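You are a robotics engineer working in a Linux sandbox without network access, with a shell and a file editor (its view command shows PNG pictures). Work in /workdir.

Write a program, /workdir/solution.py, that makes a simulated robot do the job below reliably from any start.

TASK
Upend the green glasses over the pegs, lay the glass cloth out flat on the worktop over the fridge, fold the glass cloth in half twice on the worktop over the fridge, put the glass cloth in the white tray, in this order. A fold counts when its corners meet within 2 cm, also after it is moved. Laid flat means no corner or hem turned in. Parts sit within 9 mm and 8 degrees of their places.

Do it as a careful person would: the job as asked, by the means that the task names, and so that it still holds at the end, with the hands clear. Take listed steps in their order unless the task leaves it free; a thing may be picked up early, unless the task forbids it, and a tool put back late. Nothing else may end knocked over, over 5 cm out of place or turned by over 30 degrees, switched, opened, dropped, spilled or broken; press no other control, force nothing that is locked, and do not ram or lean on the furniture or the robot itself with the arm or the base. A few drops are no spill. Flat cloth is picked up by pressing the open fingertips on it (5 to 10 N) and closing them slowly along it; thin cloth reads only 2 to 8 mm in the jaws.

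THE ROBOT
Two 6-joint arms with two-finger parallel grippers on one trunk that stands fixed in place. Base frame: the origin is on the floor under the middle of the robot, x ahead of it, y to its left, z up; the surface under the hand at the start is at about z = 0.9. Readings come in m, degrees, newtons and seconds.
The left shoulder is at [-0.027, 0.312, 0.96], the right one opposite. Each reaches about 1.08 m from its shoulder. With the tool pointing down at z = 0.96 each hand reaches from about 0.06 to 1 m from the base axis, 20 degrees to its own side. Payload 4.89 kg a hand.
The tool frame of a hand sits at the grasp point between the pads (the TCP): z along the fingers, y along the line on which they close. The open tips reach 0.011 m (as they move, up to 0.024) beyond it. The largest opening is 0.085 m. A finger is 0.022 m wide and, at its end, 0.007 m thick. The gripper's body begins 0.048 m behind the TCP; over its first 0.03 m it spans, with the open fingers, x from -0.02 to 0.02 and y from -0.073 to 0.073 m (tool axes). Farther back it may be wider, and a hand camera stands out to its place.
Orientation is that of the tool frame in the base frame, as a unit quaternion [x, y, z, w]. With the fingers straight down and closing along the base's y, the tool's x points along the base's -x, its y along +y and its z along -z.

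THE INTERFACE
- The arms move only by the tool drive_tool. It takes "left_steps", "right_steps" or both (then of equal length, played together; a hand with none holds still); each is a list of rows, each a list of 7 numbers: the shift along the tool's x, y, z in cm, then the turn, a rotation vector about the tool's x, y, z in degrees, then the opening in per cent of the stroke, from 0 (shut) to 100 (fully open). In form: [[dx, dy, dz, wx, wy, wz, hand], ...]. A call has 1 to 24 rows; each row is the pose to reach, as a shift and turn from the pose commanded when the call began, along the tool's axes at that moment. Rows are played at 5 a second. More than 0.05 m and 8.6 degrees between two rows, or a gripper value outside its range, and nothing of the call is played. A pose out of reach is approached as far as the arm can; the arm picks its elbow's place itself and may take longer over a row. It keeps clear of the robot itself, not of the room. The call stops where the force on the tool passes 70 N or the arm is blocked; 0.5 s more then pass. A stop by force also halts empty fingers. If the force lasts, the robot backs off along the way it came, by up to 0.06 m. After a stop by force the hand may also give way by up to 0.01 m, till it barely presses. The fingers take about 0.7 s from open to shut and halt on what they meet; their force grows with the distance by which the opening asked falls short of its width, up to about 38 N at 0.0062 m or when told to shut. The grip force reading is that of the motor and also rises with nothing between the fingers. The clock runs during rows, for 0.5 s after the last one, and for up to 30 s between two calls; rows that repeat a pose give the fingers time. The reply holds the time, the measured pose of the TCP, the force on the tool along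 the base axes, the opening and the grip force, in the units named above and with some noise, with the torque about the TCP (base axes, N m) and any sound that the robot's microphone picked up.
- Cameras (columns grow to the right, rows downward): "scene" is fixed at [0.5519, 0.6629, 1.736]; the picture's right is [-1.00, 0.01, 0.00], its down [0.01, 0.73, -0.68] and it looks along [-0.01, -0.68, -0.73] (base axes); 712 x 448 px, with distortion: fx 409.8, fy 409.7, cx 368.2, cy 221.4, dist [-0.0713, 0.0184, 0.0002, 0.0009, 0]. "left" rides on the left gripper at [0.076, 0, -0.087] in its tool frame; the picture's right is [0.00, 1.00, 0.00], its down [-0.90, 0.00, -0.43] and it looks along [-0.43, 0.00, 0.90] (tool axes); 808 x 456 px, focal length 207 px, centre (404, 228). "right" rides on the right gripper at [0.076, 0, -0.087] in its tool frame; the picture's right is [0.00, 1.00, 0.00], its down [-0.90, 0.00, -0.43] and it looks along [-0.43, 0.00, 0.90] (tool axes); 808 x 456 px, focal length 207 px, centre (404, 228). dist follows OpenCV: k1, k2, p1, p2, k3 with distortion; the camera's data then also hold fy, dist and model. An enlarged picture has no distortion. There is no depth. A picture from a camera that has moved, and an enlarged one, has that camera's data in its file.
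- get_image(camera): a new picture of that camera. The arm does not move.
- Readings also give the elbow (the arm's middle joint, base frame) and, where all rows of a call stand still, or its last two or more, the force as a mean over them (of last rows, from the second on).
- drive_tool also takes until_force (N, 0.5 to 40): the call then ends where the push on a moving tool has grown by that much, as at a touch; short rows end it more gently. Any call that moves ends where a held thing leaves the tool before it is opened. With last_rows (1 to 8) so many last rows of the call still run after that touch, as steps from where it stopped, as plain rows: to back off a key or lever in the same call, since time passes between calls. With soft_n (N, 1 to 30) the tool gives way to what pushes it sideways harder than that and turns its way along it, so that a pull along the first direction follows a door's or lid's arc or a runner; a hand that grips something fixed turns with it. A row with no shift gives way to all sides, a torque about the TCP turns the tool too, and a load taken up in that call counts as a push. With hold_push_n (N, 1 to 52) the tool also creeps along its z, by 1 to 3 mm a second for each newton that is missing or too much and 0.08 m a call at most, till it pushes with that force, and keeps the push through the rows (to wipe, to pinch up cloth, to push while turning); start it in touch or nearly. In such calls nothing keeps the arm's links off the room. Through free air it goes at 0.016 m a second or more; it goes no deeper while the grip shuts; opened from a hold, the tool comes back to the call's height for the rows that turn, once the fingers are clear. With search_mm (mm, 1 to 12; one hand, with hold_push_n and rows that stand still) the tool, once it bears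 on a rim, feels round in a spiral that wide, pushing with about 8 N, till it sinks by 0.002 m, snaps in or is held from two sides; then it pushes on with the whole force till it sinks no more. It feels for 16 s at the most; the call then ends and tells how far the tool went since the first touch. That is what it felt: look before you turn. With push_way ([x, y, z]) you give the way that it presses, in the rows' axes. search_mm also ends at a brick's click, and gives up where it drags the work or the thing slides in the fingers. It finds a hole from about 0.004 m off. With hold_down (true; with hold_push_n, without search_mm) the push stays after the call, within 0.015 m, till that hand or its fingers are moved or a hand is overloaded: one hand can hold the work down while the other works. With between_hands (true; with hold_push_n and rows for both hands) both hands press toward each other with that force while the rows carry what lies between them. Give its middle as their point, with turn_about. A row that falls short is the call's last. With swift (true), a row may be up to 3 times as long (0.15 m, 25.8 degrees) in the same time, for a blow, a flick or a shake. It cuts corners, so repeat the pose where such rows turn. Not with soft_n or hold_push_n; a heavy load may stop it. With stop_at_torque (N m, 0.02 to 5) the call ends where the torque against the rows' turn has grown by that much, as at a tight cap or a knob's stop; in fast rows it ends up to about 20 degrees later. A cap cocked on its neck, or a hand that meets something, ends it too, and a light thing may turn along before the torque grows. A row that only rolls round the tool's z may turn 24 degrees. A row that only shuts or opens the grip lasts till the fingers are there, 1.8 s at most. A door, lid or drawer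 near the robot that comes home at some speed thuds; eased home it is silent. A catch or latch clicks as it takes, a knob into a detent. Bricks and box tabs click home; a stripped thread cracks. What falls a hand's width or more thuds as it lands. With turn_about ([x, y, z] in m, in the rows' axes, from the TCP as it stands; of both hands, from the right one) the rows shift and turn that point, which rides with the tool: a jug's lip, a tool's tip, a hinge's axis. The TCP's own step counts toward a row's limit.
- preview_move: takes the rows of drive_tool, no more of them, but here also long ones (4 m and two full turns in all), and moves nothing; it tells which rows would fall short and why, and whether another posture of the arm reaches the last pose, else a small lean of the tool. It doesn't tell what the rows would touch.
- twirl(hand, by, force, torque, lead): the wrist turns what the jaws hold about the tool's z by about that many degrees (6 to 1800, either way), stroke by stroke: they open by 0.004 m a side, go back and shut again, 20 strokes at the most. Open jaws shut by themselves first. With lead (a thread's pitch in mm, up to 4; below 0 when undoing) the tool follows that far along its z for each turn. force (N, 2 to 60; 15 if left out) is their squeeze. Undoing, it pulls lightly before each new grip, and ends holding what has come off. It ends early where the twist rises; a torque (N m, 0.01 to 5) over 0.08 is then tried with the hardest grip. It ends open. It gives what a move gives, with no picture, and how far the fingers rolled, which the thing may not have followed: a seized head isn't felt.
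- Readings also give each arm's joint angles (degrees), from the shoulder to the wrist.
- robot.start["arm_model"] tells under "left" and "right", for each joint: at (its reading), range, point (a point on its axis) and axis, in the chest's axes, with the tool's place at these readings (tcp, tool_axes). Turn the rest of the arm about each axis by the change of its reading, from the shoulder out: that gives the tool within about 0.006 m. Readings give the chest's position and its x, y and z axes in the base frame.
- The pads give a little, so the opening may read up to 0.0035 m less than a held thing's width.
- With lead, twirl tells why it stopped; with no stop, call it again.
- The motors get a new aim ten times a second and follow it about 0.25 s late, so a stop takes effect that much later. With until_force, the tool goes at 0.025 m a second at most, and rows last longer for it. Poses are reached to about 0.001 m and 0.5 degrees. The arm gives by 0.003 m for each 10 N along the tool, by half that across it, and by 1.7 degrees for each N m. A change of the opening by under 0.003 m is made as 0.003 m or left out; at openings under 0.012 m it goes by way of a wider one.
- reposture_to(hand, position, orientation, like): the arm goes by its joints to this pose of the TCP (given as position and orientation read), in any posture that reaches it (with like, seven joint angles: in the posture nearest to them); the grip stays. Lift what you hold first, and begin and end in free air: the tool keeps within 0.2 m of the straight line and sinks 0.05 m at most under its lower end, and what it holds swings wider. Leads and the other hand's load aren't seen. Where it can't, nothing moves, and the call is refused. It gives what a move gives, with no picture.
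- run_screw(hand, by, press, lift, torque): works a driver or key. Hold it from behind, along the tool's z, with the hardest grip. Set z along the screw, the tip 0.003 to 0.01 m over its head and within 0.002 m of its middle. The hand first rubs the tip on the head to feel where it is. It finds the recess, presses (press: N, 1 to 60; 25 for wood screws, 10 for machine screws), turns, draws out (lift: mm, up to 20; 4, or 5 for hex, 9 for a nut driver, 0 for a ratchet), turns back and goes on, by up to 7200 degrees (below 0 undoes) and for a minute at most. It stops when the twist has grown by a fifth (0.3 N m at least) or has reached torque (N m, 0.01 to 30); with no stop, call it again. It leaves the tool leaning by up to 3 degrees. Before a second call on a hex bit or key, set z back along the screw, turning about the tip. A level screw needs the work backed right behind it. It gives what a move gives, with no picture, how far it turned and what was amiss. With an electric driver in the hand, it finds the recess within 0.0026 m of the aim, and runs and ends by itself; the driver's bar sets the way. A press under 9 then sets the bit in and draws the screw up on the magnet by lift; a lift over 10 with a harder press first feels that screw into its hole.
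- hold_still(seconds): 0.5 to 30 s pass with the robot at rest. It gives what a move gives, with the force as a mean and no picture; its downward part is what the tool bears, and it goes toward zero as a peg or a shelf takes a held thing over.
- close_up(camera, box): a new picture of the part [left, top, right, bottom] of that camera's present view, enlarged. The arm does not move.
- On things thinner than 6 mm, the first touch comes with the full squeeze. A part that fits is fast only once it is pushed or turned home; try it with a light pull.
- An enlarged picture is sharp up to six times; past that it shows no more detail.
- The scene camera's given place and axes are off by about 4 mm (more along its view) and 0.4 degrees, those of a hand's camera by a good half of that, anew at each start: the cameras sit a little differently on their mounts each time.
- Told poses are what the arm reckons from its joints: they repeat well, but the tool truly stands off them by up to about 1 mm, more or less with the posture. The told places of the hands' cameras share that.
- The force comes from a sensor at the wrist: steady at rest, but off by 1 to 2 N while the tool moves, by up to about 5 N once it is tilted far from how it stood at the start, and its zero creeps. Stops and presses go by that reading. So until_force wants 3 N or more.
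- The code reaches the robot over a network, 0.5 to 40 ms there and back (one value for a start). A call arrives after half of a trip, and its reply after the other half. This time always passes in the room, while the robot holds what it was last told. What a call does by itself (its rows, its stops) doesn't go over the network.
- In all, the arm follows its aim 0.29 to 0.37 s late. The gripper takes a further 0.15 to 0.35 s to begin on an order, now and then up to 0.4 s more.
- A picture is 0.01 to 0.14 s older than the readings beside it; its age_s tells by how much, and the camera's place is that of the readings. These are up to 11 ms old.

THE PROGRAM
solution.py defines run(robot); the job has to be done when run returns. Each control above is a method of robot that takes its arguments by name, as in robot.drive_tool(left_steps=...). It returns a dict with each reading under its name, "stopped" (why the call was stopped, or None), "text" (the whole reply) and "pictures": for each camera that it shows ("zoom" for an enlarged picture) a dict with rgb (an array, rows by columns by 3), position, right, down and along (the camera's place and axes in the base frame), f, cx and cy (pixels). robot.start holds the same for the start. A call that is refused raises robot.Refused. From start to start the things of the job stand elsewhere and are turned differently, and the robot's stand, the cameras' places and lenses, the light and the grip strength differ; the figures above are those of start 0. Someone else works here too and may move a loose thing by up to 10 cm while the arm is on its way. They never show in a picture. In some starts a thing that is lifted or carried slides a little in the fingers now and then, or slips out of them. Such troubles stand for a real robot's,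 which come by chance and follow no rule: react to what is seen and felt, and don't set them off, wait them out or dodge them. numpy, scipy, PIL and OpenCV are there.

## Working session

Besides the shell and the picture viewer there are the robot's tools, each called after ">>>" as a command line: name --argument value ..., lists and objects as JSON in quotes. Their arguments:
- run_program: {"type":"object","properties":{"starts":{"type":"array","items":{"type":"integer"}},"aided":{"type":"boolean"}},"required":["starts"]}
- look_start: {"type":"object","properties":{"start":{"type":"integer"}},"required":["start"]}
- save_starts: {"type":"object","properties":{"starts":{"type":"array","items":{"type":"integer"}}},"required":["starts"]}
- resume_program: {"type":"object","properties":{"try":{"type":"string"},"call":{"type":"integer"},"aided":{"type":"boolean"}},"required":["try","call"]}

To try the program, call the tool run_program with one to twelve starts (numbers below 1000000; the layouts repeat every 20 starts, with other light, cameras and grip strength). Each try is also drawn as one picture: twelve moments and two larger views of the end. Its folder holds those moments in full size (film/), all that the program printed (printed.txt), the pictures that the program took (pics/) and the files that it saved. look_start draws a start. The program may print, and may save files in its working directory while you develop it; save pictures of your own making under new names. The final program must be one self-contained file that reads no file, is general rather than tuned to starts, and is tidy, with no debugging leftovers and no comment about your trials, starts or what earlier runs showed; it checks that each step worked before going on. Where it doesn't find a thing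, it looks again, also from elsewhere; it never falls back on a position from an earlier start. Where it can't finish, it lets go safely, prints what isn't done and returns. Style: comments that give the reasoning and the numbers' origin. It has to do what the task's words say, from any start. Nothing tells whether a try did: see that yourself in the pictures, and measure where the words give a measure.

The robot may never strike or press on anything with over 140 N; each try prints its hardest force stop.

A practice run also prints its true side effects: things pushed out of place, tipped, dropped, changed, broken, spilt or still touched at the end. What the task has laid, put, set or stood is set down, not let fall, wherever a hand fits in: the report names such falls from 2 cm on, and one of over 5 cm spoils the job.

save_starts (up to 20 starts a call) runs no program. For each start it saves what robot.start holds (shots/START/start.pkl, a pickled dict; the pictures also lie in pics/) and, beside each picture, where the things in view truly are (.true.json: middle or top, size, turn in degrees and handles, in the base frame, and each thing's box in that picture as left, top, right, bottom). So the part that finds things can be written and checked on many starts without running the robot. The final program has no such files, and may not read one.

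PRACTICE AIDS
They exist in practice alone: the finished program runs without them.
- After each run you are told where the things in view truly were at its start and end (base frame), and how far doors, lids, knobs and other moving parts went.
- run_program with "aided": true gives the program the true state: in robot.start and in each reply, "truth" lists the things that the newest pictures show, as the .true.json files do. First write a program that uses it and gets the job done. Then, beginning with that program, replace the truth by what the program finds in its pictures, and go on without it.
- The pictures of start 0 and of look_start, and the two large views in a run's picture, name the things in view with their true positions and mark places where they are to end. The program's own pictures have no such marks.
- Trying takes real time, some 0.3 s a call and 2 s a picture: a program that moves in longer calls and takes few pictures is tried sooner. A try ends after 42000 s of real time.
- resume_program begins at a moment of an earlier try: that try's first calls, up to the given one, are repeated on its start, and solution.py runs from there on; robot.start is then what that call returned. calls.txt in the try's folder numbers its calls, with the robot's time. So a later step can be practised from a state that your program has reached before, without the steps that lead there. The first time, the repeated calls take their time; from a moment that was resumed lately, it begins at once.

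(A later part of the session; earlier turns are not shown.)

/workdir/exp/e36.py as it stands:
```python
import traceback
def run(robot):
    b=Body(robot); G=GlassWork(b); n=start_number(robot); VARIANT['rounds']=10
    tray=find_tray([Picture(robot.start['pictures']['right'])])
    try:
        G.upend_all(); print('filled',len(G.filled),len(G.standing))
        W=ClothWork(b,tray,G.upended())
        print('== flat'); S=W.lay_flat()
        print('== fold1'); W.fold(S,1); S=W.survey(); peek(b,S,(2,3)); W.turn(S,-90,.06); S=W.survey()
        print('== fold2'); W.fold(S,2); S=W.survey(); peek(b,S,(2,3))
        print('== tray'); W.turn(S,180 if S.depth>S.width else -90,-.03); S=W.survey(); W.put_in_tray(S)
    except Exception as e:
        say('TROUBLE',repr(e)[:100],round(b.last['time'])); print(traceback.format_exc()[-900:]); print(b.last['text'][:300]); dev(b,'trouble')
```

```bash
cd /workdir && ls && wc -l src/*.py exp/dev.py exp/e36.py && cat m.sh && cat src/a_core.py src/b_room.py
```

```text
__pycache__
exp
gl.py
lg.sh
m.sh
mk.sh
mont.py
pics
runs
sh.sh
shots
show.sh
solution.py
src
src_037
src_041
src_045
src_050
src_051
start0
t_a.py
t_c.py
t_corner.py
t_dry.py
t_dry2.py
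t_dry3.py
t_f.py
t_f2.py
t_free.py
t_g.py
t_g2.py
t_gl.py
t_hand.py
t_ik.py
t_ik2.py
t_k.py
t_k2.py
t_k3.py
t_k4.py
t_k5.py
t_l.py
t_m.py
t_o.py
t_p2.py
t_pair.py
t_pics.py
t_plan.py
t_r.py
t_r2.py
t_s.py
t_sl.py
t_sp.py
t_tab.py
t_tip.py
t_tray.py
t_two.py
t_v.py
t_w.py
t_w2.py
t_w3.py
t_w4.py
tools.py
v
  367 src/a_core.py
   79 src/b_room.py
  308 src/c_sight.py
  192 src/d_glass.py
  523 src/e_cloth.py
   48 exp/dev.py
   13 exp/e36.py
 1530 total
#!/bin/bash
cd /workdir; ./mk.sh exp/dev.py "$@"
import functools
import itertools
import math

import cv2
import numpy as np
from scipy import ndimage, optimize
from scipy.spatial.transform import Rotation

SIDES = ("left", "right")
X, Y, Z = np.eye(3)
STROKE = 0.085
RING = np.array([(math.cos(a), math.sin(a)) for a in np.radians(np.arange(0, 360, 10))])


class Trouble(Exception):
    """A step that did not work."""


def unit(v):
    v = np.asarray(v, float)
    return v / (np.linalg.norm(v) + 1e-12)


def norm(v):
    return float(np.linalg.norm(v))


def at(xy, z):
    return np.array([xy[0], xy[1], z], float)


def heading(degrees):
    return np.array([math.cos(math.radians(degrees)), math.sin(math.radians(degrees)), 0.0])


def bearing(v):
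    return math.degrees(math.atan2(v[1], v[0]))


def wrapped(degrees):
    return (degrees + 180) % 360 - 180


def spin(axis, degrees):
    return Rotation.from_rotvec(unit(axis) * math.radians(degrees)).as_matrix()


def down(yaw=0.0, lean=0.0):
    """Tool axes with the fingers down, their tips leaning by `lean` toward the heading `yaw`.

    The jaws close level and across that heading; the camera is on the side away from it.
    """
    return spin(Z, yaw) @ spin(Y, -lean) @ np.diag([-1.0, 1.0, -1.0])


def turned(R, v):
    return np.einsum("...ij,...j->...i", R, v)


class Pose:
    """A place p and axes R (columns x, y, z), or a stack of them."""

    def __init__(self, p, R):
        self.p, self.R = np.array(p, float), np.array(R, float)

    def __matmul__(self, other):
        return Pose(self.p + turned(self.R, other.p), self.R @ other.R)

    def __getitem__(self, index):
        return Pose(self.p[index], self.R[index])

    def inverse(self):
        return Pose(-self.R.T @ self.p, self.R.T)

    def shifted(self, by):
        return Pose(self.p + by, self.R)

    def back(self, by):
        return Pose(self.p - by * self.R[..., 2], self.R)

    def turn_to(self, other):
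        return Rotation.from_matrix(np.swapaxes(self.R, -1, -2) @ other.R).as_rotvec()

    def toward(self, other, share):
        turn = Rotation.from_rotvec(self.turn_to(other) * share).as_matrix()
        return Pose(self.p + share * (other.p - self.p), self.R @ turn)


def stack(poses):
    return Pose([pose.p for pose in poses], [pose.R for pose in poses])


def tip(opening):
    """How far the fingertips reach beyond the TCP: they swing on 57 mm links, 11 mm open, 24 mm shut."""
    return math.sqrt(0.057 ** 2 - (opening / 2 - 0.0055) ** 2) - 0.0324


def fingertips_at(place, R, opening=0.0):
    """The pose of the TCP that puts the middle between the fingertips there."""
    return Pose(place - tip(opening) * R[:, 2], R)


def hand_balls(opening):
    """Balls (x, y, z, radius; tool axes) that cover a hand, after its outline in the other hand's camera."""
    end, half = tip(opening), opening / 2
    balls = [(0, 0, z, 0.042) for z in (-0.125, -0.16, -0.2, -0.24, -0.27)]          # body and wrist
    balls += [(0.083, 0, -0.1, 0.022), (0.055, 0, -0.113, 0.012)]                     # camera on its stalk
    for s in (-1, 1):
        balls += [(x, s * (half + 0.0065), end - z, 0.0075) for x in (-0.0045, 0.0045)
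                  for z in (0.006, 0.016, 0.026, 0.036)]                              # finger
        balls += [(x, s * (half + 0.003), end - 0.046, 0.01) for x in (-0.01, 0.01)]  # inner link
        knuckle, root = np.array([0, s * (half + 0.02), end - 0.05]), np.array([0, s * 0.06, end - 0.093])
        balls += [(*(knuckle + t * (root - knuckle)), 0.014) for t in (0, 0.33, 0.67, 1)]
        balls += [(0, s * 0.015, -0.068, 0.024), (0, s * 0.02, -0.09, 0.025)]         # palm
        balls += [(-0.043, s * 0.006, -0.097, 0.019)]                                 # box at the back
    return np.array(balls)


class Arm:
    """Kinematics of one arm, from the model that the robot tells; all of it works on stacks."""

    def __init__(self, model, chest):
        self.used = [i for i, axis in enumerate(model["axis"]) if norm(axis) > 0.5]
        self.zero = np.radians(model["at"])[self.used]
        self.limits = np.radians(model["range"])[self.used]
        self.axes = np.array([unit(chest.R @ model["axis"][i]) for i in self.used])
        self.points = np.array([chest.p + chest.R @ model["point"][i] for i in self.used])
        tool_axes = Rotation.from_matrix(np.array(model["tool_axes"]).T).as_matrix()
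        self.tool = chest @ Pose(model["tcp"], tool_axes)

    def forward(self, q):
        """The tool's pose, and each joint's point and axis, at the joint angles q (n by 6)."""
        link = Pose(np.zeros((len(q), 3)), np.tile(np.eye(3), (len(q), 1, 1)))
        points, axes = [], []
        for point, axis, angle in zip(self.points, self.axes, (q - self.zero).T):
            points.append(link.p + link.R @ point)
            axes.append(link.R @ axis)
            R = link.R @ Rotation.from_rotvec(angle[:, None] * axis).as_matrix()
            link = Pose(points[-1] - R @ point, R)
        return link @ self.tool, np.stack(points, 1), np.stack(axes, 1)

    def solve(self, pose, q):
        """Joint angles for the poses, by Newton's method from the nearby angles q, and which are sound.

        Sound means reached, 8 degrees inside the joints' ranges, and 15 degrees off the straight
        elbow and the straight wrist, where the arm would have to whip round.
        """
        for _ in range(12):
            tool, points, axes = self.forward(q)
            error = np.c_[pose.p - tool.p, turned(tool.R, tool.turn_to(pose))]
            reached = np.abs(error).max(1) < 5e-4
            if reached.all():
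                break
            Jt = np.concatenate([np.cross(axes, tool.p[:, None] - points), axes], 2)
            step = turned(Jt, np.linalg.solve(np.swapaxes(Jt, 1, 2) @ Jt + 1e-5 * np.eye(6), error[..., None])[..., 0])
            q = q + step * np.minimum(1.0, 0.4 / (np.abs(step).max(1, keepdims=True) + 1e-9))
        inside = np.minimum(q - self.limits[:, 0], self.limits[:, 1] - q).min(1) > math.radians(8)
        bent = (q[:, 2] > math.radians(15)) & (np.abs(np.sin(q[:, 4])) > math.sin(math.radians(15)))
        return q, reached & inside & bent

    def balls(self, q, opening):
        """Middles (n by m by 3) and radii of balls that cover the hand, the wrist and the forearm."""
        tool, points, _ = self.forward(q)
        hand = hand_balls(opening)
        elbow, wrist, side_wrist = points[:, 2], points[:, 3], points[:, 4]
        arm = [elbow + t * (wrist - elbow) for t in (0, 0.33, 0.67, 1)] + [(wrist + side_wrist) / 2, side_wrist]
        middles = tool.p[:, None] + np.einsum("nij,mj->nmi", tool.R, hand[:, :3])
        return np.concatenate([middles, np.stack(arm, 1)], 1), np.r_[hand[:, 3], 0.075, 0.05, 0.05, 0.06, 0.055, 0.06]

    def trace(self, legs, q, opening, steps=6):
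        """Follow straight legs from the angles q: whether each way is sound, its end angles and its balls."""
        count = len(legs[-1].p)
        q = np.tile(q, (count, 1)) if q.ndim == 1 else q
        here, sound, swept = self.forward(q)[0], np.ones(count, bool), []
        for goal in legs:
            for share in np.arange(1, steps + 1) / steps:
                q, good = self.solve(here.toward(goal, share), q)
                sound &= good
                swept.append(self.balls(q, opening))
            here = goal
        return sound, q, (np.concatenate([m for m, _ in swept], 1), np.concatenate([r for _, r in swept]))


class Picture:
    """A picture with its camera: from the room to pixels and back."""

    def __init__(self, data):
        self.rgb = np.ascontiguousarray(data["rgb"])
        self.p = np.array(data["position"], float)
        self.R = np.array([unit(data[k]) for k in ("right", "down", "along")]).T
        self.K = np.array([[data["f"], 0, data["cx"]], [0, data.get("fy", data["f"]), data["cy"]], [0, 0, 1.0]])
        self.dist = np.array(data.get("dist", np.zeros(5)), float)
        self.hidden = np.zeros(self.rgb.shape[:2], bool)

    def tones(self):
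        """Brightness, yellowness and redness as logarithms, so that shadows leave the last two alone."""
        red, green, blue = np.log(cv2.GaussianBlur(self.rgb.astype(np.float32), (0, 0), 0.8) + 4).transpose(2, 0, 1)
        return green, green - blue, red - green

    def hide(self, middles, radii):
        """Mark what lies behind these balls."""
        mask = self.hidden.astype(np.uint8)
        for middle, radius in zip(middles, radii):
            ray = middle - self.p
            side = unit(np.cross(ray, self.R[:, 0]))
            rim = middle + radius * (RING[:, :1] * side + RING[:, 1:] * unit(np.cross(ray, side)))
            if ((rim - self.p) @ self.R[:, 2]).min() > 0.005:
                cv2.fillConvexPoly(mask, np.round(self.pixels(rim)).astype(np.int32), 1)
        self.hidden = mask > 0

    def pixels(self, points):
        c = (np.asarray(points, float) - self.p) @ self.R
        depth = np.maximum(c[..., 2], 1e-3)
        x, y = c[..., 0] / depth, c[..., 1] / depth
        if self.dist.any():
            k1, k2, p1, p2, k3 = self.dist[:5]
            r2 = np.minimum(x * x + y * y, 2.0)
            k = 1 + r2 * (k1 + r2 * (k2 + r2 * k3))
            x, y = x * k + 2 * p1 * x * y + p2 * (r2 + 2 * x * x), y * k + p1 * (r2 + 2 * y * y) + 2 * p2 * x * y
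        return np.stack([x * self.K[0, 0] + self.K[0, 2], y * self.K[1, 1] + self.K[1, 2]], -1)

    def sample(self, image, xy, z):
        """A picture-sized image at a raster of places on the level z; NaN where they are not seen."""
        pixels = self.pixels(np.concatenate([xy, np.full(xy.shape[:2] + (1,), z)], -1)).astype(np.float32)
        image = np.where(self.hidden, np.nan, image).astype(np.float32)
        return cv2.remap(image, pixels[..., 0], pixels[..., 1], cv2.INTER_LINEAR, borderValue=np.nan)

    def rays(self, pixels):
        flat = cv2.undistortPoints(np.asarray(pixels, float).reshape(-1, 1, 2), self.K, self.dist).reshape(-1, 2)
        return np.c_[flat, np.ones(len(flat))] @ self.R.T

    def on_level(self, pixels, z):
        rays = self.rays(pixels)
        return self.p + rays * ((z - self.p[2]) / rays[:, 2:])


class Body:
    """The robot's controls in terms of poses in the base frame."""

    def __init__(self, robot):
        self.robot = robot
        self.last = robot.start
        chest = Pose(robot.start["chest position"], np.array(robot.start["chest axes"]).T)
        self.arms = {s: Arm(robot.start["arm_model"][s], chest) for s in SIDES}
        self.aim = {s: self.pose(s) for s in SIDES}
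        self.opening = {s: min(STROKE, self.width(s)) for s in SIDES}

    def pose(self, side):
        return Pose(self.last[side + "_position"], Rotation.from_quat(self.last[side + "_orientation"]).as_matrix())

    def fingertips(self, side):
        return self.pose(side).back(-tip(min(STROKE, self.width(side)))).p

    def joints(self, side):
        return np.radians(self.last[side + "_joint angles"])[self.arms[side].used]

    def width(self, side):
        return self.last[side + "_width"]

    def force(self, side):
        return np.array(self.last[side + "_contact_force"])

    def note(self, reply):
        self.last = {**self.last, **reply}
        return reply

    def rows(self, side, track):
        origin = self.aim[side]
        return [[*map(float, 100 * origin.R.T @ (pose.p - origin.p)), *map(float, np.degrees(origin.turn_to(pose))),
                 float(np.clip(100 * opening / STROKE, 0, 100))] for pose, opening in track]

    def play(self, tracks, **options):
        """Play rows of (pose, opening) for one or both hands; tells why it stopped, or None."""
        count = max(len(t) for t in tracks.values())
        for first in range(0, count, 24):
            rows, ends = {}, {}
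            for side, track in tracks.items():
                part = [track[min(i, len(track) - 1)] for i in range(first, min(first + 24, count))]
                rows[side + "_steps"], ends[side] = self.rows(side, part), part[-1]
            reply = self.note(self.robot.drive_tool(**rows, **options))
            stopped = reply["stopped"]
            for side, (pose, opening) in ends.items():
                now = self.pose(side)
                # A loaded arm gives by a few millimetres; more than this means that it fell short.
                short = norm(now.p - pose.p) > 0.012 or norm(now.turn_to(pose)) > math.radians(4)
                if short and not options:
                    stopped = stopped or "the %s hand fell short" % side
                self.opening[side] = opening
                self.aim[side] = now if stopped or options else pose
            if stopped:
                return stopped
        return None

    def tracks(self, ways, step=0.04, turn=7.5, settle=1):
        """Rows along straight legs through the given poses, the hands keeping pace leg by leg."""
        tracks = {s: [] for s in ways}
        here = {s: self.aim[s] for s in ways}
        for leg in range(max(len(w) for w in ways.values())):
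            goal = {s: w[min(leg, len(w) - 1)] for s, w in ways.items()}
            n = max(max(norm(goal[s].p - here[s].p) / step, math.degrees(norm(here[s].turn_to(goal[s]))) / turn)
                    for s in ways)
            n = max(1, math.ceil(n))
            for s in ways:
                tracks[s] += [(here[s].toward(goal[s], (i + 1) / n), self.opening[s]) for i in range(n)]
            here = goal
        return {s: t + t[-1:] * settle for s, t in tracks.items()}

    def go(self, step=0.04, turn=7.5, **ways):
        """A move that has to run to its end. It goes on when something drops from a hand: the caller checks its hold."""
        tracks = self.tracks({s: w if isinstance(w, list) else [w] for s, w in ways.items()}, step, turn)
        for _ in range(3):
            stopped = self.play(tracks)
            if not stopped:
                return
            if "left the tool" not in stopped:
                break
            off = [[norm(pose.p - self.aim[s].p) + 0.3 * norm(pose.turn_to(self.aim[s])) for pose, _ in track]
                   for s, track in tracks.items()]
            tracks = {s: track[np.sum(off, 0).argmin():] for s, track in tracks.items()}
        raise Trouble(stopped)

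    def in_reach(self, ways, opening):
        """The robot's own verdict on these ways; it also knows how near it lets its arms come to each other."""
        rows = {side + "_steps": self.rows(side, [(pose, opening) for pose in way]) for side, way in ways.items()}
        try:
            return "every row is in reach" in self.robot.preview_move(**rows)["text"]
        except self.robot.Refused:
            return False

    def room(self, ways, opening, posts):
        """The least gap between the arms, and from them to the walls and posts, on these ways; -1 if out of reach."""
        count, swept = max(map(len, ways.values())), []
        for side in SIDES:
            way = ways.get(side, [self.aim[side]])
            legs = [stack([way[min(i, len(way) - 1)]]) for i in range(count)]
            sound, _, (middles, radii) = self.arms[side].trace(legs, self.joints(side), opening, steps=4)
            if not sound[0]:
                return -1.0
            swept.append((middles.reshape(4 * count, -1, 3), radii.reshape(4 * count, -1)))
        (left, left_radii), (right, right_radii) = swept
        between = np.linalg.norm(left[:, :, None] - right[:, None], axis=-1) - left_radii[..., None] - right_radii[:, None]
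        return min([between.min()] + [wall_gap(balls).min() for balls in swept]
                   + [post_gap(balls, np.array(post), post[2]).min() for balls in swept for post in posts])

    def jaws(self, rows=3, **openings):
        return self.play({s: [(self.aim[s], w)] * rows for s, w in openings.items()})

    def look(self, side, box=None):
        """A picture from a hand's camera, enlarged if a box is given, with the hands masked out."""
        if box is None:
            data = self.note(self.robot.get_image(camera=side))["pictures"][side]
        else:
            data = self.note(self.robot.close_up(camera=side, box=[int(v) for v in box]))["pictures"]["zoom"]
        picture = Picture(data)
        for hand_side in SIDES:
            hand, balls = self.pose(hand_side), hand_balls(min(STROKE, self.width(hand_side)))
            picture.hide(hand.p + balls[:, :3] @ hand.R.T, balls[:, 3] + 0.006)
        return picture

    def look_at(self, side, xy):
        """A picture enlarged four times round a place on the worktop."""
        whole = self.look(side)
        half = np.array(whole.rgb.shape[1::-1]) / 8
        middle = np.clip(whole.pixels(at(xy, TABLE)), half, 7 * half)
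        return self.look(side, [*(middle - half), *(middle + half)])
# The fixed kitchen, measured in the hand cameras' pictures.
TABLE = 0.9
FRONT_EDGE, BACK_WALL, SIDE_WALL = 0.298, 1.08, -0.60

# The things' sizes, measured the same way.
GLASS_RADIUS, RIM_RADIUS, GLASS_HEIGHT = 0.024, 0.0232, 0.14
BOARD_TOP, PEG_TOP, TRAY_TOP = TABLE + 0.016, TABLE + 0.095, TABLE + 0.03
BOARD, TRAY = (0.36, 0.08, BOARD_TOP, TABLE), (0.265, 0.2, TRAY_TOP, TABLE + 0.007)
PEG_STEPS = 0.07 * np.arange(-2, 3)

# 17 mm below a glass's end the pads lie on it in full and the links above them still clear it.
GRIP_DEPTH = 0.017
# At this height a held glass clears the glasses on the pegs by 2 cm.
CARRY = BOARD_TOP + 2 * GLASS_HEIGHT - GRIP_DEPTH + 0.02
HUB = np.array([0.55, -0.15, CARRY])
TAKE_OPENING, LEAVE_OPENING = 0.074, 0.06


def wall_gap(balls):
    """For each way, the least gap between its balls and the two walls."""
    middles, radii = balls
    return (np.minimum(middles[..., 1] - SIDE_WALL, BACK_WALL - middles[..., 0]) - radii).min(-1)


def post_gap(balls, xy, top, radius=GLASS_RADIUS):
    """For each way, the least gap between its balls and an upright cylinder on the worktop."""
    middles, radii = balls
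    aside = np.maximum(np.linalg.norm(middles[..., :2] - xy[:2], axis=-1) - radius, 0)
    return (np.hypot(aside, np.maximum(middles[..., 2] - top, 0)) - radii).min(-1)


LEANS = 0, 15, 25, 35, 43, 50


class Approaches:
    """All the ways in which the right hand can come down on the top end of an upright glass."""

    def __init__(self, arm, hub_joints, xy, top, opening, leans):
        self.angles = np.array([(yaw, lean) for lean in leans for yaw in range(-150, 151, 10)], float)
        hubs = stack([Pose(HUB, down(0, lean)) for _, lean in self.angles])
        over = stack([Pose(at(xy, CARRY), down(*angles)) for angles in self.angles])
        on = over.shifted((top - GRIP_DEPTH - CARRY) * Z)
        sound, q, swept = arm.trace([hubs, over, on], hub_joints, opening, steps=3)
        self.balls = arm.balls(q, opening)
        self.room = np.where(sound, wall_gap(swept), -1.0)
        self.gaps = {}

    def best(self, posts):
        """(merit, gap, yaw, lean) of the best way among the posts (x, y, top)."""
        for post in posts:
            if post not in self.gaps:
                self.gaps[post] = post_gap(self.balls, np.array(post), post[2])
        gap = np.min([self.room] + [self.gaps[post] for post in posts], axis=0)
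        # A gap of 3 cm is ample; among ample ways the least twisted one wins.
        merit = -np.exp(-np.clip(gap, -0.1, 0.03) / 0.008) - np.abs(self.angles) @ [2e-4, 4e-4]
        i = int(np.argmax(merit))
        return merit[i], gap[i], *self.angles[i]


def plan_order(takes, puts, standing, pegs, others):
    """Which glass to take next and which peg to put it on, so that all later steps keep room too.

    takes and puts hold the Approaches for the posts in standing and pegs; others are there throughout.
    """
    @functools.cache
    def search(glasses, free):
        if not glasses or not free:
            return 0.0, None
        filled = [pegs[j] for j in range(len(pegs)) if j not in free] + others
        options = []
        for i in glasses:
            posts = [standing[k] for k in glasses - {i}] + filled
            take = takes[i].best(posts)[0]
            options += [(take + puts[j].best(posts)[0] + search(glasses - {i}, free - {j})[0], (i, j)) for j in free]
        return max(options)

    return search(frozenset(range(len(standing))), frozenset(range(len(pegs))))[1]
```

```bash
cd /workdir && cat src/c_sight.py
```

```text
class Map:
    """A level patch of the room as a raster: rows run along x, columns along y."""

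    def __init__(self, xs, ys, cell=0.001):
        self.origin, self.cell = np.array([xs[0], ys[0]], float), cell
        self.xy = np.stack(np.meshgrid(np.arange(*xs, cell), np.arange(*ys, cell), indexing="ij"), -1)

    @classmethod
    def around(cls, xy, half, cell=0.001):
        return cls((xy[0] - half, xy[0] + half), (xy[1] - half, xy[1] + half), cell)

    def places(self, cells):
        return self.origin + self.cell * np.asarray(cells, float)

    def disc(self, radius):
        size = 2 * round(radius / self.cell) + 1
        return cv2.getStructuringElement(cv2.MORPH_ELLIPSE, (size, size))


SAMPLES = Map((FRONT_EDGE + 0.02, 0.98), (-0.56, 0.38), 0.005).xy


def against_wood(picture):
    """How much yellower and how much redder than the bare worktop each pixel is, whatever the light's colour."""
    yellow, red = [picture.sample(tone, SAMPLES, TABLE) for tone in picture.tones[1:]]
    # The wood is the reddest large surface; the cloth may cover more than half of what is seen.
    wood = red >= np.nanpercentile(red, 65) if np.isfinite(red).any() else np.ones(red.shape, bool)
    return picture.tones[1] - np.median(yellow[wood]), picture.tones[2] - np.median(red[wood])


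def paleness(picture):
    """0 on the wood and about 1 on the cloth and the tray, which are 0.25 less yellow."""
    return against_wood(picture)[0] / -0.25


def clothness(picture):
    """Paleness without the lamps' sheen, which adds white to the wood's yellow where the cloth covers it up."""
    pale, light = paleness(picture), np.exp(2.2 * picture.tones[0])
    seen = picture.sample(pale, SAMPLES, TABLE)
    white = np.median(seen[seen > 0.75]) if (seen > 0.75).any() else 1.0
    yellow = (light * (1 - np.exp(2.2 * 0.25 * (pale - white)))).astype(np.float32)
    # The sheen is up to 0.1 rad across; round it the wood shows how much yellow the light gives there.
    window = np.ones((int(0.2 * picture.K[0, 0]) | 1,) * 2, np.uint8)
    wood = np.maximum(cv2.dilate(cv2.GaussianBlur(yellow, (0, 0), 3), window), 0.3 * light)
    return np.where(yellow > 0.55 * wood, 0, pale)


def greenness(picture):
    """0 on the wood, the cloth and the wall; 1 where green glass adds 0.2 of yellow over red."""
    yellow, red = against_wood(picture)
    return (yellow - red) / 0.2


class Box:
    """Where a box-shaped thing stands. `size` is its length, its width and the levels of its top and its widest part's foot."""

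    def __init__(self, size, x, y, yaw):
        self.size, self.middle, self.yaw = size, np.array([x, y], float), yaw
        self.axes = np.array([heading(yaw)[:2], heading(yaw + 90)[:2]])

    def covers(self, xy, margin):
        return (np.abs((xy - self.middle) @ self.axes.T) < np.array(self.size[:2]) / 2 + margin).all(-1)

    def peg(self, index):
        return self.middle + PEG_STEPS[index] * self.axes[0]

    def contrast(self, views):
        """The mean step across its outline in the views (picture, image that is 1 on the thing), side by side."""
        steps = []
        for axis, sign in itertools.product((0, 1), (1, -1)):
            out, half = sign * self.axes[axis], self.size[axis] / 2
            edge = self.middle + half * out + np.linspace(-0.42, 0.42, 24)[:, None] * self.size[1 - axis] * self.axes[1 - axis]
            probes = edge + np.array([-0.005, -0.003, -0.001, 0.001, 0.003, 0.005])[:, None, None] * out
            for picture, image in views:
                faces_camera = (picture.p[:2] - self.middle) @ out > half
                seen = picture.sample(image, probes, self.size[3 if faces_camera else 2])
                steps.append(np.nan_to_num(seen[:3].mean(0) - seen[3:].mean(0)).mean())
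        return float(np.mean(steps))


def find_box(views, size, area, yaws, known):
    """The box whose outline stands out best. One that is `known` stays unless another place fits clearly better."""
    with np.errstate(invalid="ignore"):
        layers = np.array([picture.sample(image, area.xy, size[2]) for picture, image in views])
        plan = np.nan_to_num(np.nansum(layers - 0.5, 0) / np.isfinite(layers).sum(0)).astype(np.float32)
    patch, options = Map.around((0, 0), 0.2, area.cell).xy + area.cell / 2, []
    for yaw in yaws:
        inner, outline, outer = [Box(size, 0, 0, yaw).covers(patch, margin) for margin in (-0.016, 0, 0.016)]
        fit = cv2.filter2D(plan, -1, (2.0 * outline - inner - outer).astype(np.float32), borderType=cv2.BORDER_CONSTANT)
        options.append((fit.max(), *area.places(np.unravel_index(fit.argmax(), fit.shape)), yaw))
    start = np.array(max(options)[1:])
    best = optimize.minimize(lambda place: -Box(size, *place).contrast(views), start, method="Nelder-Mead",
                             options={"initial_simplex": start + np.eye(4, 3) * (0.004, 0.004, 1.5), "maxfev": 120})
    found = Box(size, *best.x)
    if known is not None and (-best.fun < max(0.2, 2 * known.contrast(views)) or norm(found.middle - known.middle) < 0.012):
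        return known
    return found if -best.fun > 0.2 else None


def find_board(pictures, known=None):
    """The peg board is 0.09 yellower than the worktop; what lies behind glass tells nothing."""
    views = []
    for picture in pictures:
        yellow, red = against_wood(picture)
        views.append((picture, np.where(red < -0.1, np.nan, np.clip(yellow / 0.09, 0, 1))))
    return find_box(views, BOARD, Map((0.55, 1.06), (-0.6, 0.15), 0.004), range(-130, -49, 4), known)


def find_tray(pictures, known=None):
    views = [(picture, np.clip(paleness(picture), 0, 1)) for picture in pictures]
    return find_box(views, TRAY, Map((FRONT_EDGE, 0.85), (SIDE_WALL, -0.15), 0.004), range(-32, 33, 4), known)


def rims(picture, area):
    """How well a glass's rim fits at each place: a thin dark ring, 0.14 m over the worktop."""
    dark = np.minimum(cv2.morphologyEx(picture.tones[0], cv2.MORPH_BLACKHAT, np.ones((7, 7), np.uint8)) / 0.12, 1)
    dark = np.nan_to_num(picture.sample(dark, area.xy, TABLE + GLASS_HEIGHT))
    # The camera's place is only known to a few millimetres, which makes the ring up to 1 mm larger or smaller.
    on = [ring_mean(dark, radius - 0.0007, radius + 0.0007) for radius in RIM_RADIUS + np.arange(-0.0015, 0.0016, 0.0005)]
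    return np.max(on, 0) - (ring_mean(dark, 0.016, 0.0195) + ring_mean(dark, 0.027, 0.03)) / 2


def ring_mean(plan, inner, outer):
    """The mean over a ring round each place of a millimetre raster."""
    radius = np.hypot(*np.mgrid[-30:31, -30:31]) / 1000
    ring = ((radius >= inner) & (radius < outer)).astype(np.float32)
    return cv2.filter2D(plan, -1, ring / ring.sum(), borderType=cv2.BORDER_CONSTANT)


def find_glasses(pictures, board):
    """Where glasses stand off the board: rims with green inside."""
    area, found = Map((0.4, 0.9), (SIDE_WALL, 0.15)), []
    for picture in pictures:
        fit = rims(picture, area)
        green = np.nan_to_num(picture.sample(np.clip(greenness(picture), 0, 2), area.xy, TABLE + GLASS_HEIGHT))
        for cell in np.argwhere((fit > 0.5) & (ring_mean(green, 0, RIM_RADIUS) > 0.4) & (fit == ndimage.maximum_filter(fit, 31))):
            if not board.covers(area.places(cell), 0.012):
                found.append((fit[tuple(cell)], area.places(cell)))
    glasses = []
    for fit, xy in sorted(found, key=lambda item: -item[0]):
        if all(norm(xy - other) > 2 * GLASS_RADIUS - 0.004 for other in glasses):
            glasses.append(xy)
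    return glasses


def seen_bare(pictures, peg):
    """Whether the pictures show this peg, and none of them shows green glass over it."""
    greens = [picture.sample(greenness(picture), peg + 0.01 * RING[None], level)
              for picture in pictures for level in (BOARD_TOP + 0.03, PEG_TOP - 0.01)]
    return sum(np.isfinite(green).all() for green in greens) >= 2 and not any((green > 1).mean() > 0.3 for green in greens)


def find_rim(picture, xy):
    """The middle of a rim within 12 mm of this place, or None."""
    area = Map.around(xy, 0.045)
    fit = np.where(np.linalg.norm(area.xy - xy, axis=-1) < 0.012, rims(picture, area), 0)
    return area.places(np.unravel_index(fit.argmax(), fit.shape)) if fit.max() > 0.38 else None


def outline_of(mask, area):
    """The outline of a mask's largest patch, anticlockwise from above, in metres."""
    contours = cv2.findContours(mask.astype(np.uint8), cv2.RETR_EXTERNAL, cv2.CHAIN_APPROX_NONE)[0]
    if not contours:
        return None
    points = area.places(max(contours, key=cv2.contourArea)[:, 0, ::-1])
    return points if cv2.contourArea(points.astype(np.float32), True) > 0 else points[::-1]


def line_through(points):
    along_x, along_y, x, y = cv2.fitLine(points.astype(np.float32), cv2.DIST_L1, 0, 1e-4, 1e-3).ravel()
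    return np.array([x, y], float), np.array([along_x, along_y], float)


def cross(a, b):
    return a[..., 0] * b[..., 1] - a[..., 1] * b[..., 0]


class Corner:
    """A corner's tip and the heading into it; its first edge lies clockwise of the second, by `angle`.

    `free` is how far both edges run straight, which tells how much of it lies open.
    """

    def __init__(self, tip_xy, inward, angle=90.0, long_first=None, free=0.0):
        self.p, self.heading, self.angle = np.array(tip_xy[:2], float), inward, angle
        self.long_first, self.free, self.inward = long_first, free, heading(inward)[:2]

    def edge(self, first):
        return self.heading + (-0.5 if first else 0.5) * self.angle

    def moved(self, tip_xy):
        return Corner(tip_xy, self.heading, self.angle, self.long_first, self.free)


def true_corner(outline, index, pictures):
    """The cloth's own corner at this point of its outline, or None where folds make the bend.

    The red lines are 40 mm apart. One runs along each long edge, and the first cross line lies 20 mm
    from the short edge: so the lines tell an own corner, and which of its edges is the long one.
    """
    point, reach = outline[index], np.arange(7, 36)
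    lines = [line_through(outline[(index + s * reach) % len(outline)]) for s in (1, -1)]
    u, v = [way * np.sign(way @ (on - point)) for on, way in lines]
    angle = math.degrees(math.atan2(cross(u, v), u @ v))
    if not 62 < angle < 118:
        return None
    meet = lines[0][0] + u * cross(lines[1][0] - lines[0][0], v) / cross(u, v)
    if norm(meet - point) > 0.011:
        return None
    steps = np.arange(0.006, 0.05, 0.001)
    patch = meet + steps[:, None, None] * u + steps[None, :, None] * v
    for picture in sorted(pictures, key=lambda picture: norm(picture.p[:2] - point)):
        red = picture.sample(picture.tones[2], patch, TABLE + 0.002)
        if np.isnan(red).any():
            continue
        # Along each edge: how much redder it gets about 20 mm from the corner than about 40 mm from it.
        first, second = [np.mean(band[np.abs(steps - 0.02) < 0.007].max(0) - band[np.abs(steps - 0.04) < 0.007].max(0))
                         for band in (red[:, steps < 0.034], red.T[:, steps < 0.034])]
        if first * second < 0 and min(abs(first), abs(second)) > 0.045:
            edges = [outline[(index + s * np.arange(7, 90)) % len(outline)] - meet for s in (1, -1)]
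            free = min((edge @ way)[np.cumsum(np.abs(cross(edge, way)) > 0.007) == 0].max(initial=0)
                       for edge, way in zip(edges, (u, v)))
            return Corner((meet + point) / 2, bearing(u + v), angle, bool(first > 0), free)
    return None


class Sheet:
    """The cloth as it lies: its outline, the box round it, and those of its own corners that lie open."""

    def __init__(self, outline, pictures):
        self.outline, self.pictures = outline, pictures
        self.area = cv2.contourArea(outline.astype(np.float32))
        middle, _, angle = cv2.minAreaRect(outline.astype(np.float32))
        self.middle, self.yaw = np.array(middle, float), (angle + 45) % 90 - 45
        # Anticlockwise: near left, near right, far right, far left.
        self.ends = [Corner(outline[np.argmin(outline @ heading(inward)[:2])], inward)
                     for inward in self.yaw - 45 + 90 * np.arange(4)]
        self.sides = np.array([norm(self.ends[(i + 1) % 4].p - self.ends[i].p) for i in range(4)])
        self.width, self.depth = self.sides[0::2].mean(), self.sides[1::2].mean()
        ahead, behind = np.roll(outline, -18, 0) - outline, np.roll(outline, 18, 0) - outline
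        bend = np.arctan2(cross(ahead, behind), (ahead * behind).sum(1)) % (2 * math.pi)
        sharp = np.flatnonzero((bend < math.radians(130)) & (bend == ndimage.minimum_filter1d(bend, 41, mode="wrap")))
        self.corners = []
        for corner in filter(None, (true_corner(outline, i, pictures) for i in sharp)):
            if all(norm(corner.p - known.p) > 0.02 for known in self.corners):
                self.corners.append(corner)

    def near_ends(self):
        return {side: end.p for side, end in zip(SIDES, self.ends)}

    def spurs(self):
        """Where the outline juts out, the farthest from the middle first: these are often corners, though bunched up."""
        ahead, behind = np.roll(self.outline, -50, 0), np.roll(self.outline, 50, 0)
        inward = (ahead + behind) / 2 - self.outline
        jut = np.linalg.norm(inward, axis=1) * np.sign(cross(ahead - self.outline, behind - self.outline))
        jut = ndimage.gaussian_filter1d(jut, 2, mode="wrap")
        peaks = np.flatnonzero((jut > 0.018) & (jut == ndimage.maximum_filter1d(jut, 81, mode="wrap")))
        spurs = [Corner(self.outline[i], bearing(inward[i]), 0.0, free=jut[i]) for i in peaks]
        return sorted(spurs, key=lambda spur: -norm(spur.p - self.middle))

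    def is_flat(self):
        """All four corners lie open, and no hem is turned in: the outline keeps to their straight joins."""
        corners = np.array([end.p for end in self.ends])
        dents = [cv2.pointPolygonTest(corners.astype(np.float32), tuple(map(float, p)), True) for p in self.outline[::5]]
        print("   dent", round(1000 * max(dents)), round(1000 * min(dents)))  # dev
        full = np.sort(self.sides) > np.repeat([CLOTH_WIDTH, CLOTH_LENGTH], 2) - 0.028
        return (len(self.corners) == 4 and self.area > 0.925 * CLOTH_LENGTH * CLOTH_WIDTH and full.all() and max(dents) < 0.02
                and (corners > (0.325, -0.235)).all() and (corners < (0.815, 0.355)).all())


def pale_outline(pictures, area, without):
    """The largest pale patch in the first picture; the others fill its blind spots and rule out the lamp's glare."""
    views = [picture.sample(clothness(picture), area.xy, TABLE + 0.002) for picture in pictures]
    pale, possible = views[0], ~without & (area.xy[..., 0] > FRONT_EDGE + 0.005)
    for view in views[1:]:
        possible &= cv2.dilate((~(view < 0.55)).astype(np.uint8), area.disc(0.004)) > 0
        pale = np.where(np.isnan(pale), view, pale)
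    mask = cv2.morphologyEx(((pale > 0.55) & possible).astype(np.uint8), cv2.MORPH_CLOSE, area.disc(0.002))
    outline = outline_of(cv2.morphologyEx(mask, cv2.MORPH_OPEN, area.disc(0.002)), area)
    return outline if outline is not None and len(outline) > 100 else None


def steepest_rise(places, lines):
    """Where the rows of `lines` rise most steeply, and by how much in 3 mm, going by the median of what is seen."""
    profile = np.ma.median(np.ma.masked_invalid(lines), 0).filled(np.nan)
    slope = np.nan_to_num(ndimage.gaussian_filter1d(profile, 2, order=1, mode="nearest"))
    return float(places[slope.argmax()]), 6 * slope.max()


def find_overhang(picture, corner, outward):
    """The place of a corner that should jut over the worktop's edge, and the camera's error along x; or None.

    The worktop's edge is at a known place, which gives that error. From above the floor is dark, but where
    it mirrors the lamp the hem does not stand out; then the hem is taken to be where the shove has put it.
    """
    xs, outs = FRONT_EDGE + np.arange(-0.04, 0.04, 0.0005), np.arange(-0.06, 0.06, 0.0005)
    places = np.stack(np.meshgrid(xs, corner[1] + outward * outs, indexing="ij"), -1)
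    bright, yellow = [picture.sample(tone, places, TABLE) for tone in picture.tones[:2]]
    edge, wood = steepest_rise(xs, yellow[:, outs > 0.03].T)
    side, border = steepest_rise(outs, yellow[np.abs(xs - FRONT_EDGE - 0.02) < 0.012])
    if min(wood, border) < 0.07 or abs(edge - FRONT_EDGE) > 0.012 or abs(side) > 0.028:
        return None
    near = np.abs(xs - corner[0]) < 0.018
    hem, contrast = steepest_rise(xs[near], bright[near][:, np.abs(outs - side + 0.022) < 0.018].T)
    error = edge - FRONT_EDGE
    return np.array([hem - error if contrast > 0.35 else corner[0], corner[1] + outward * side]), error
```

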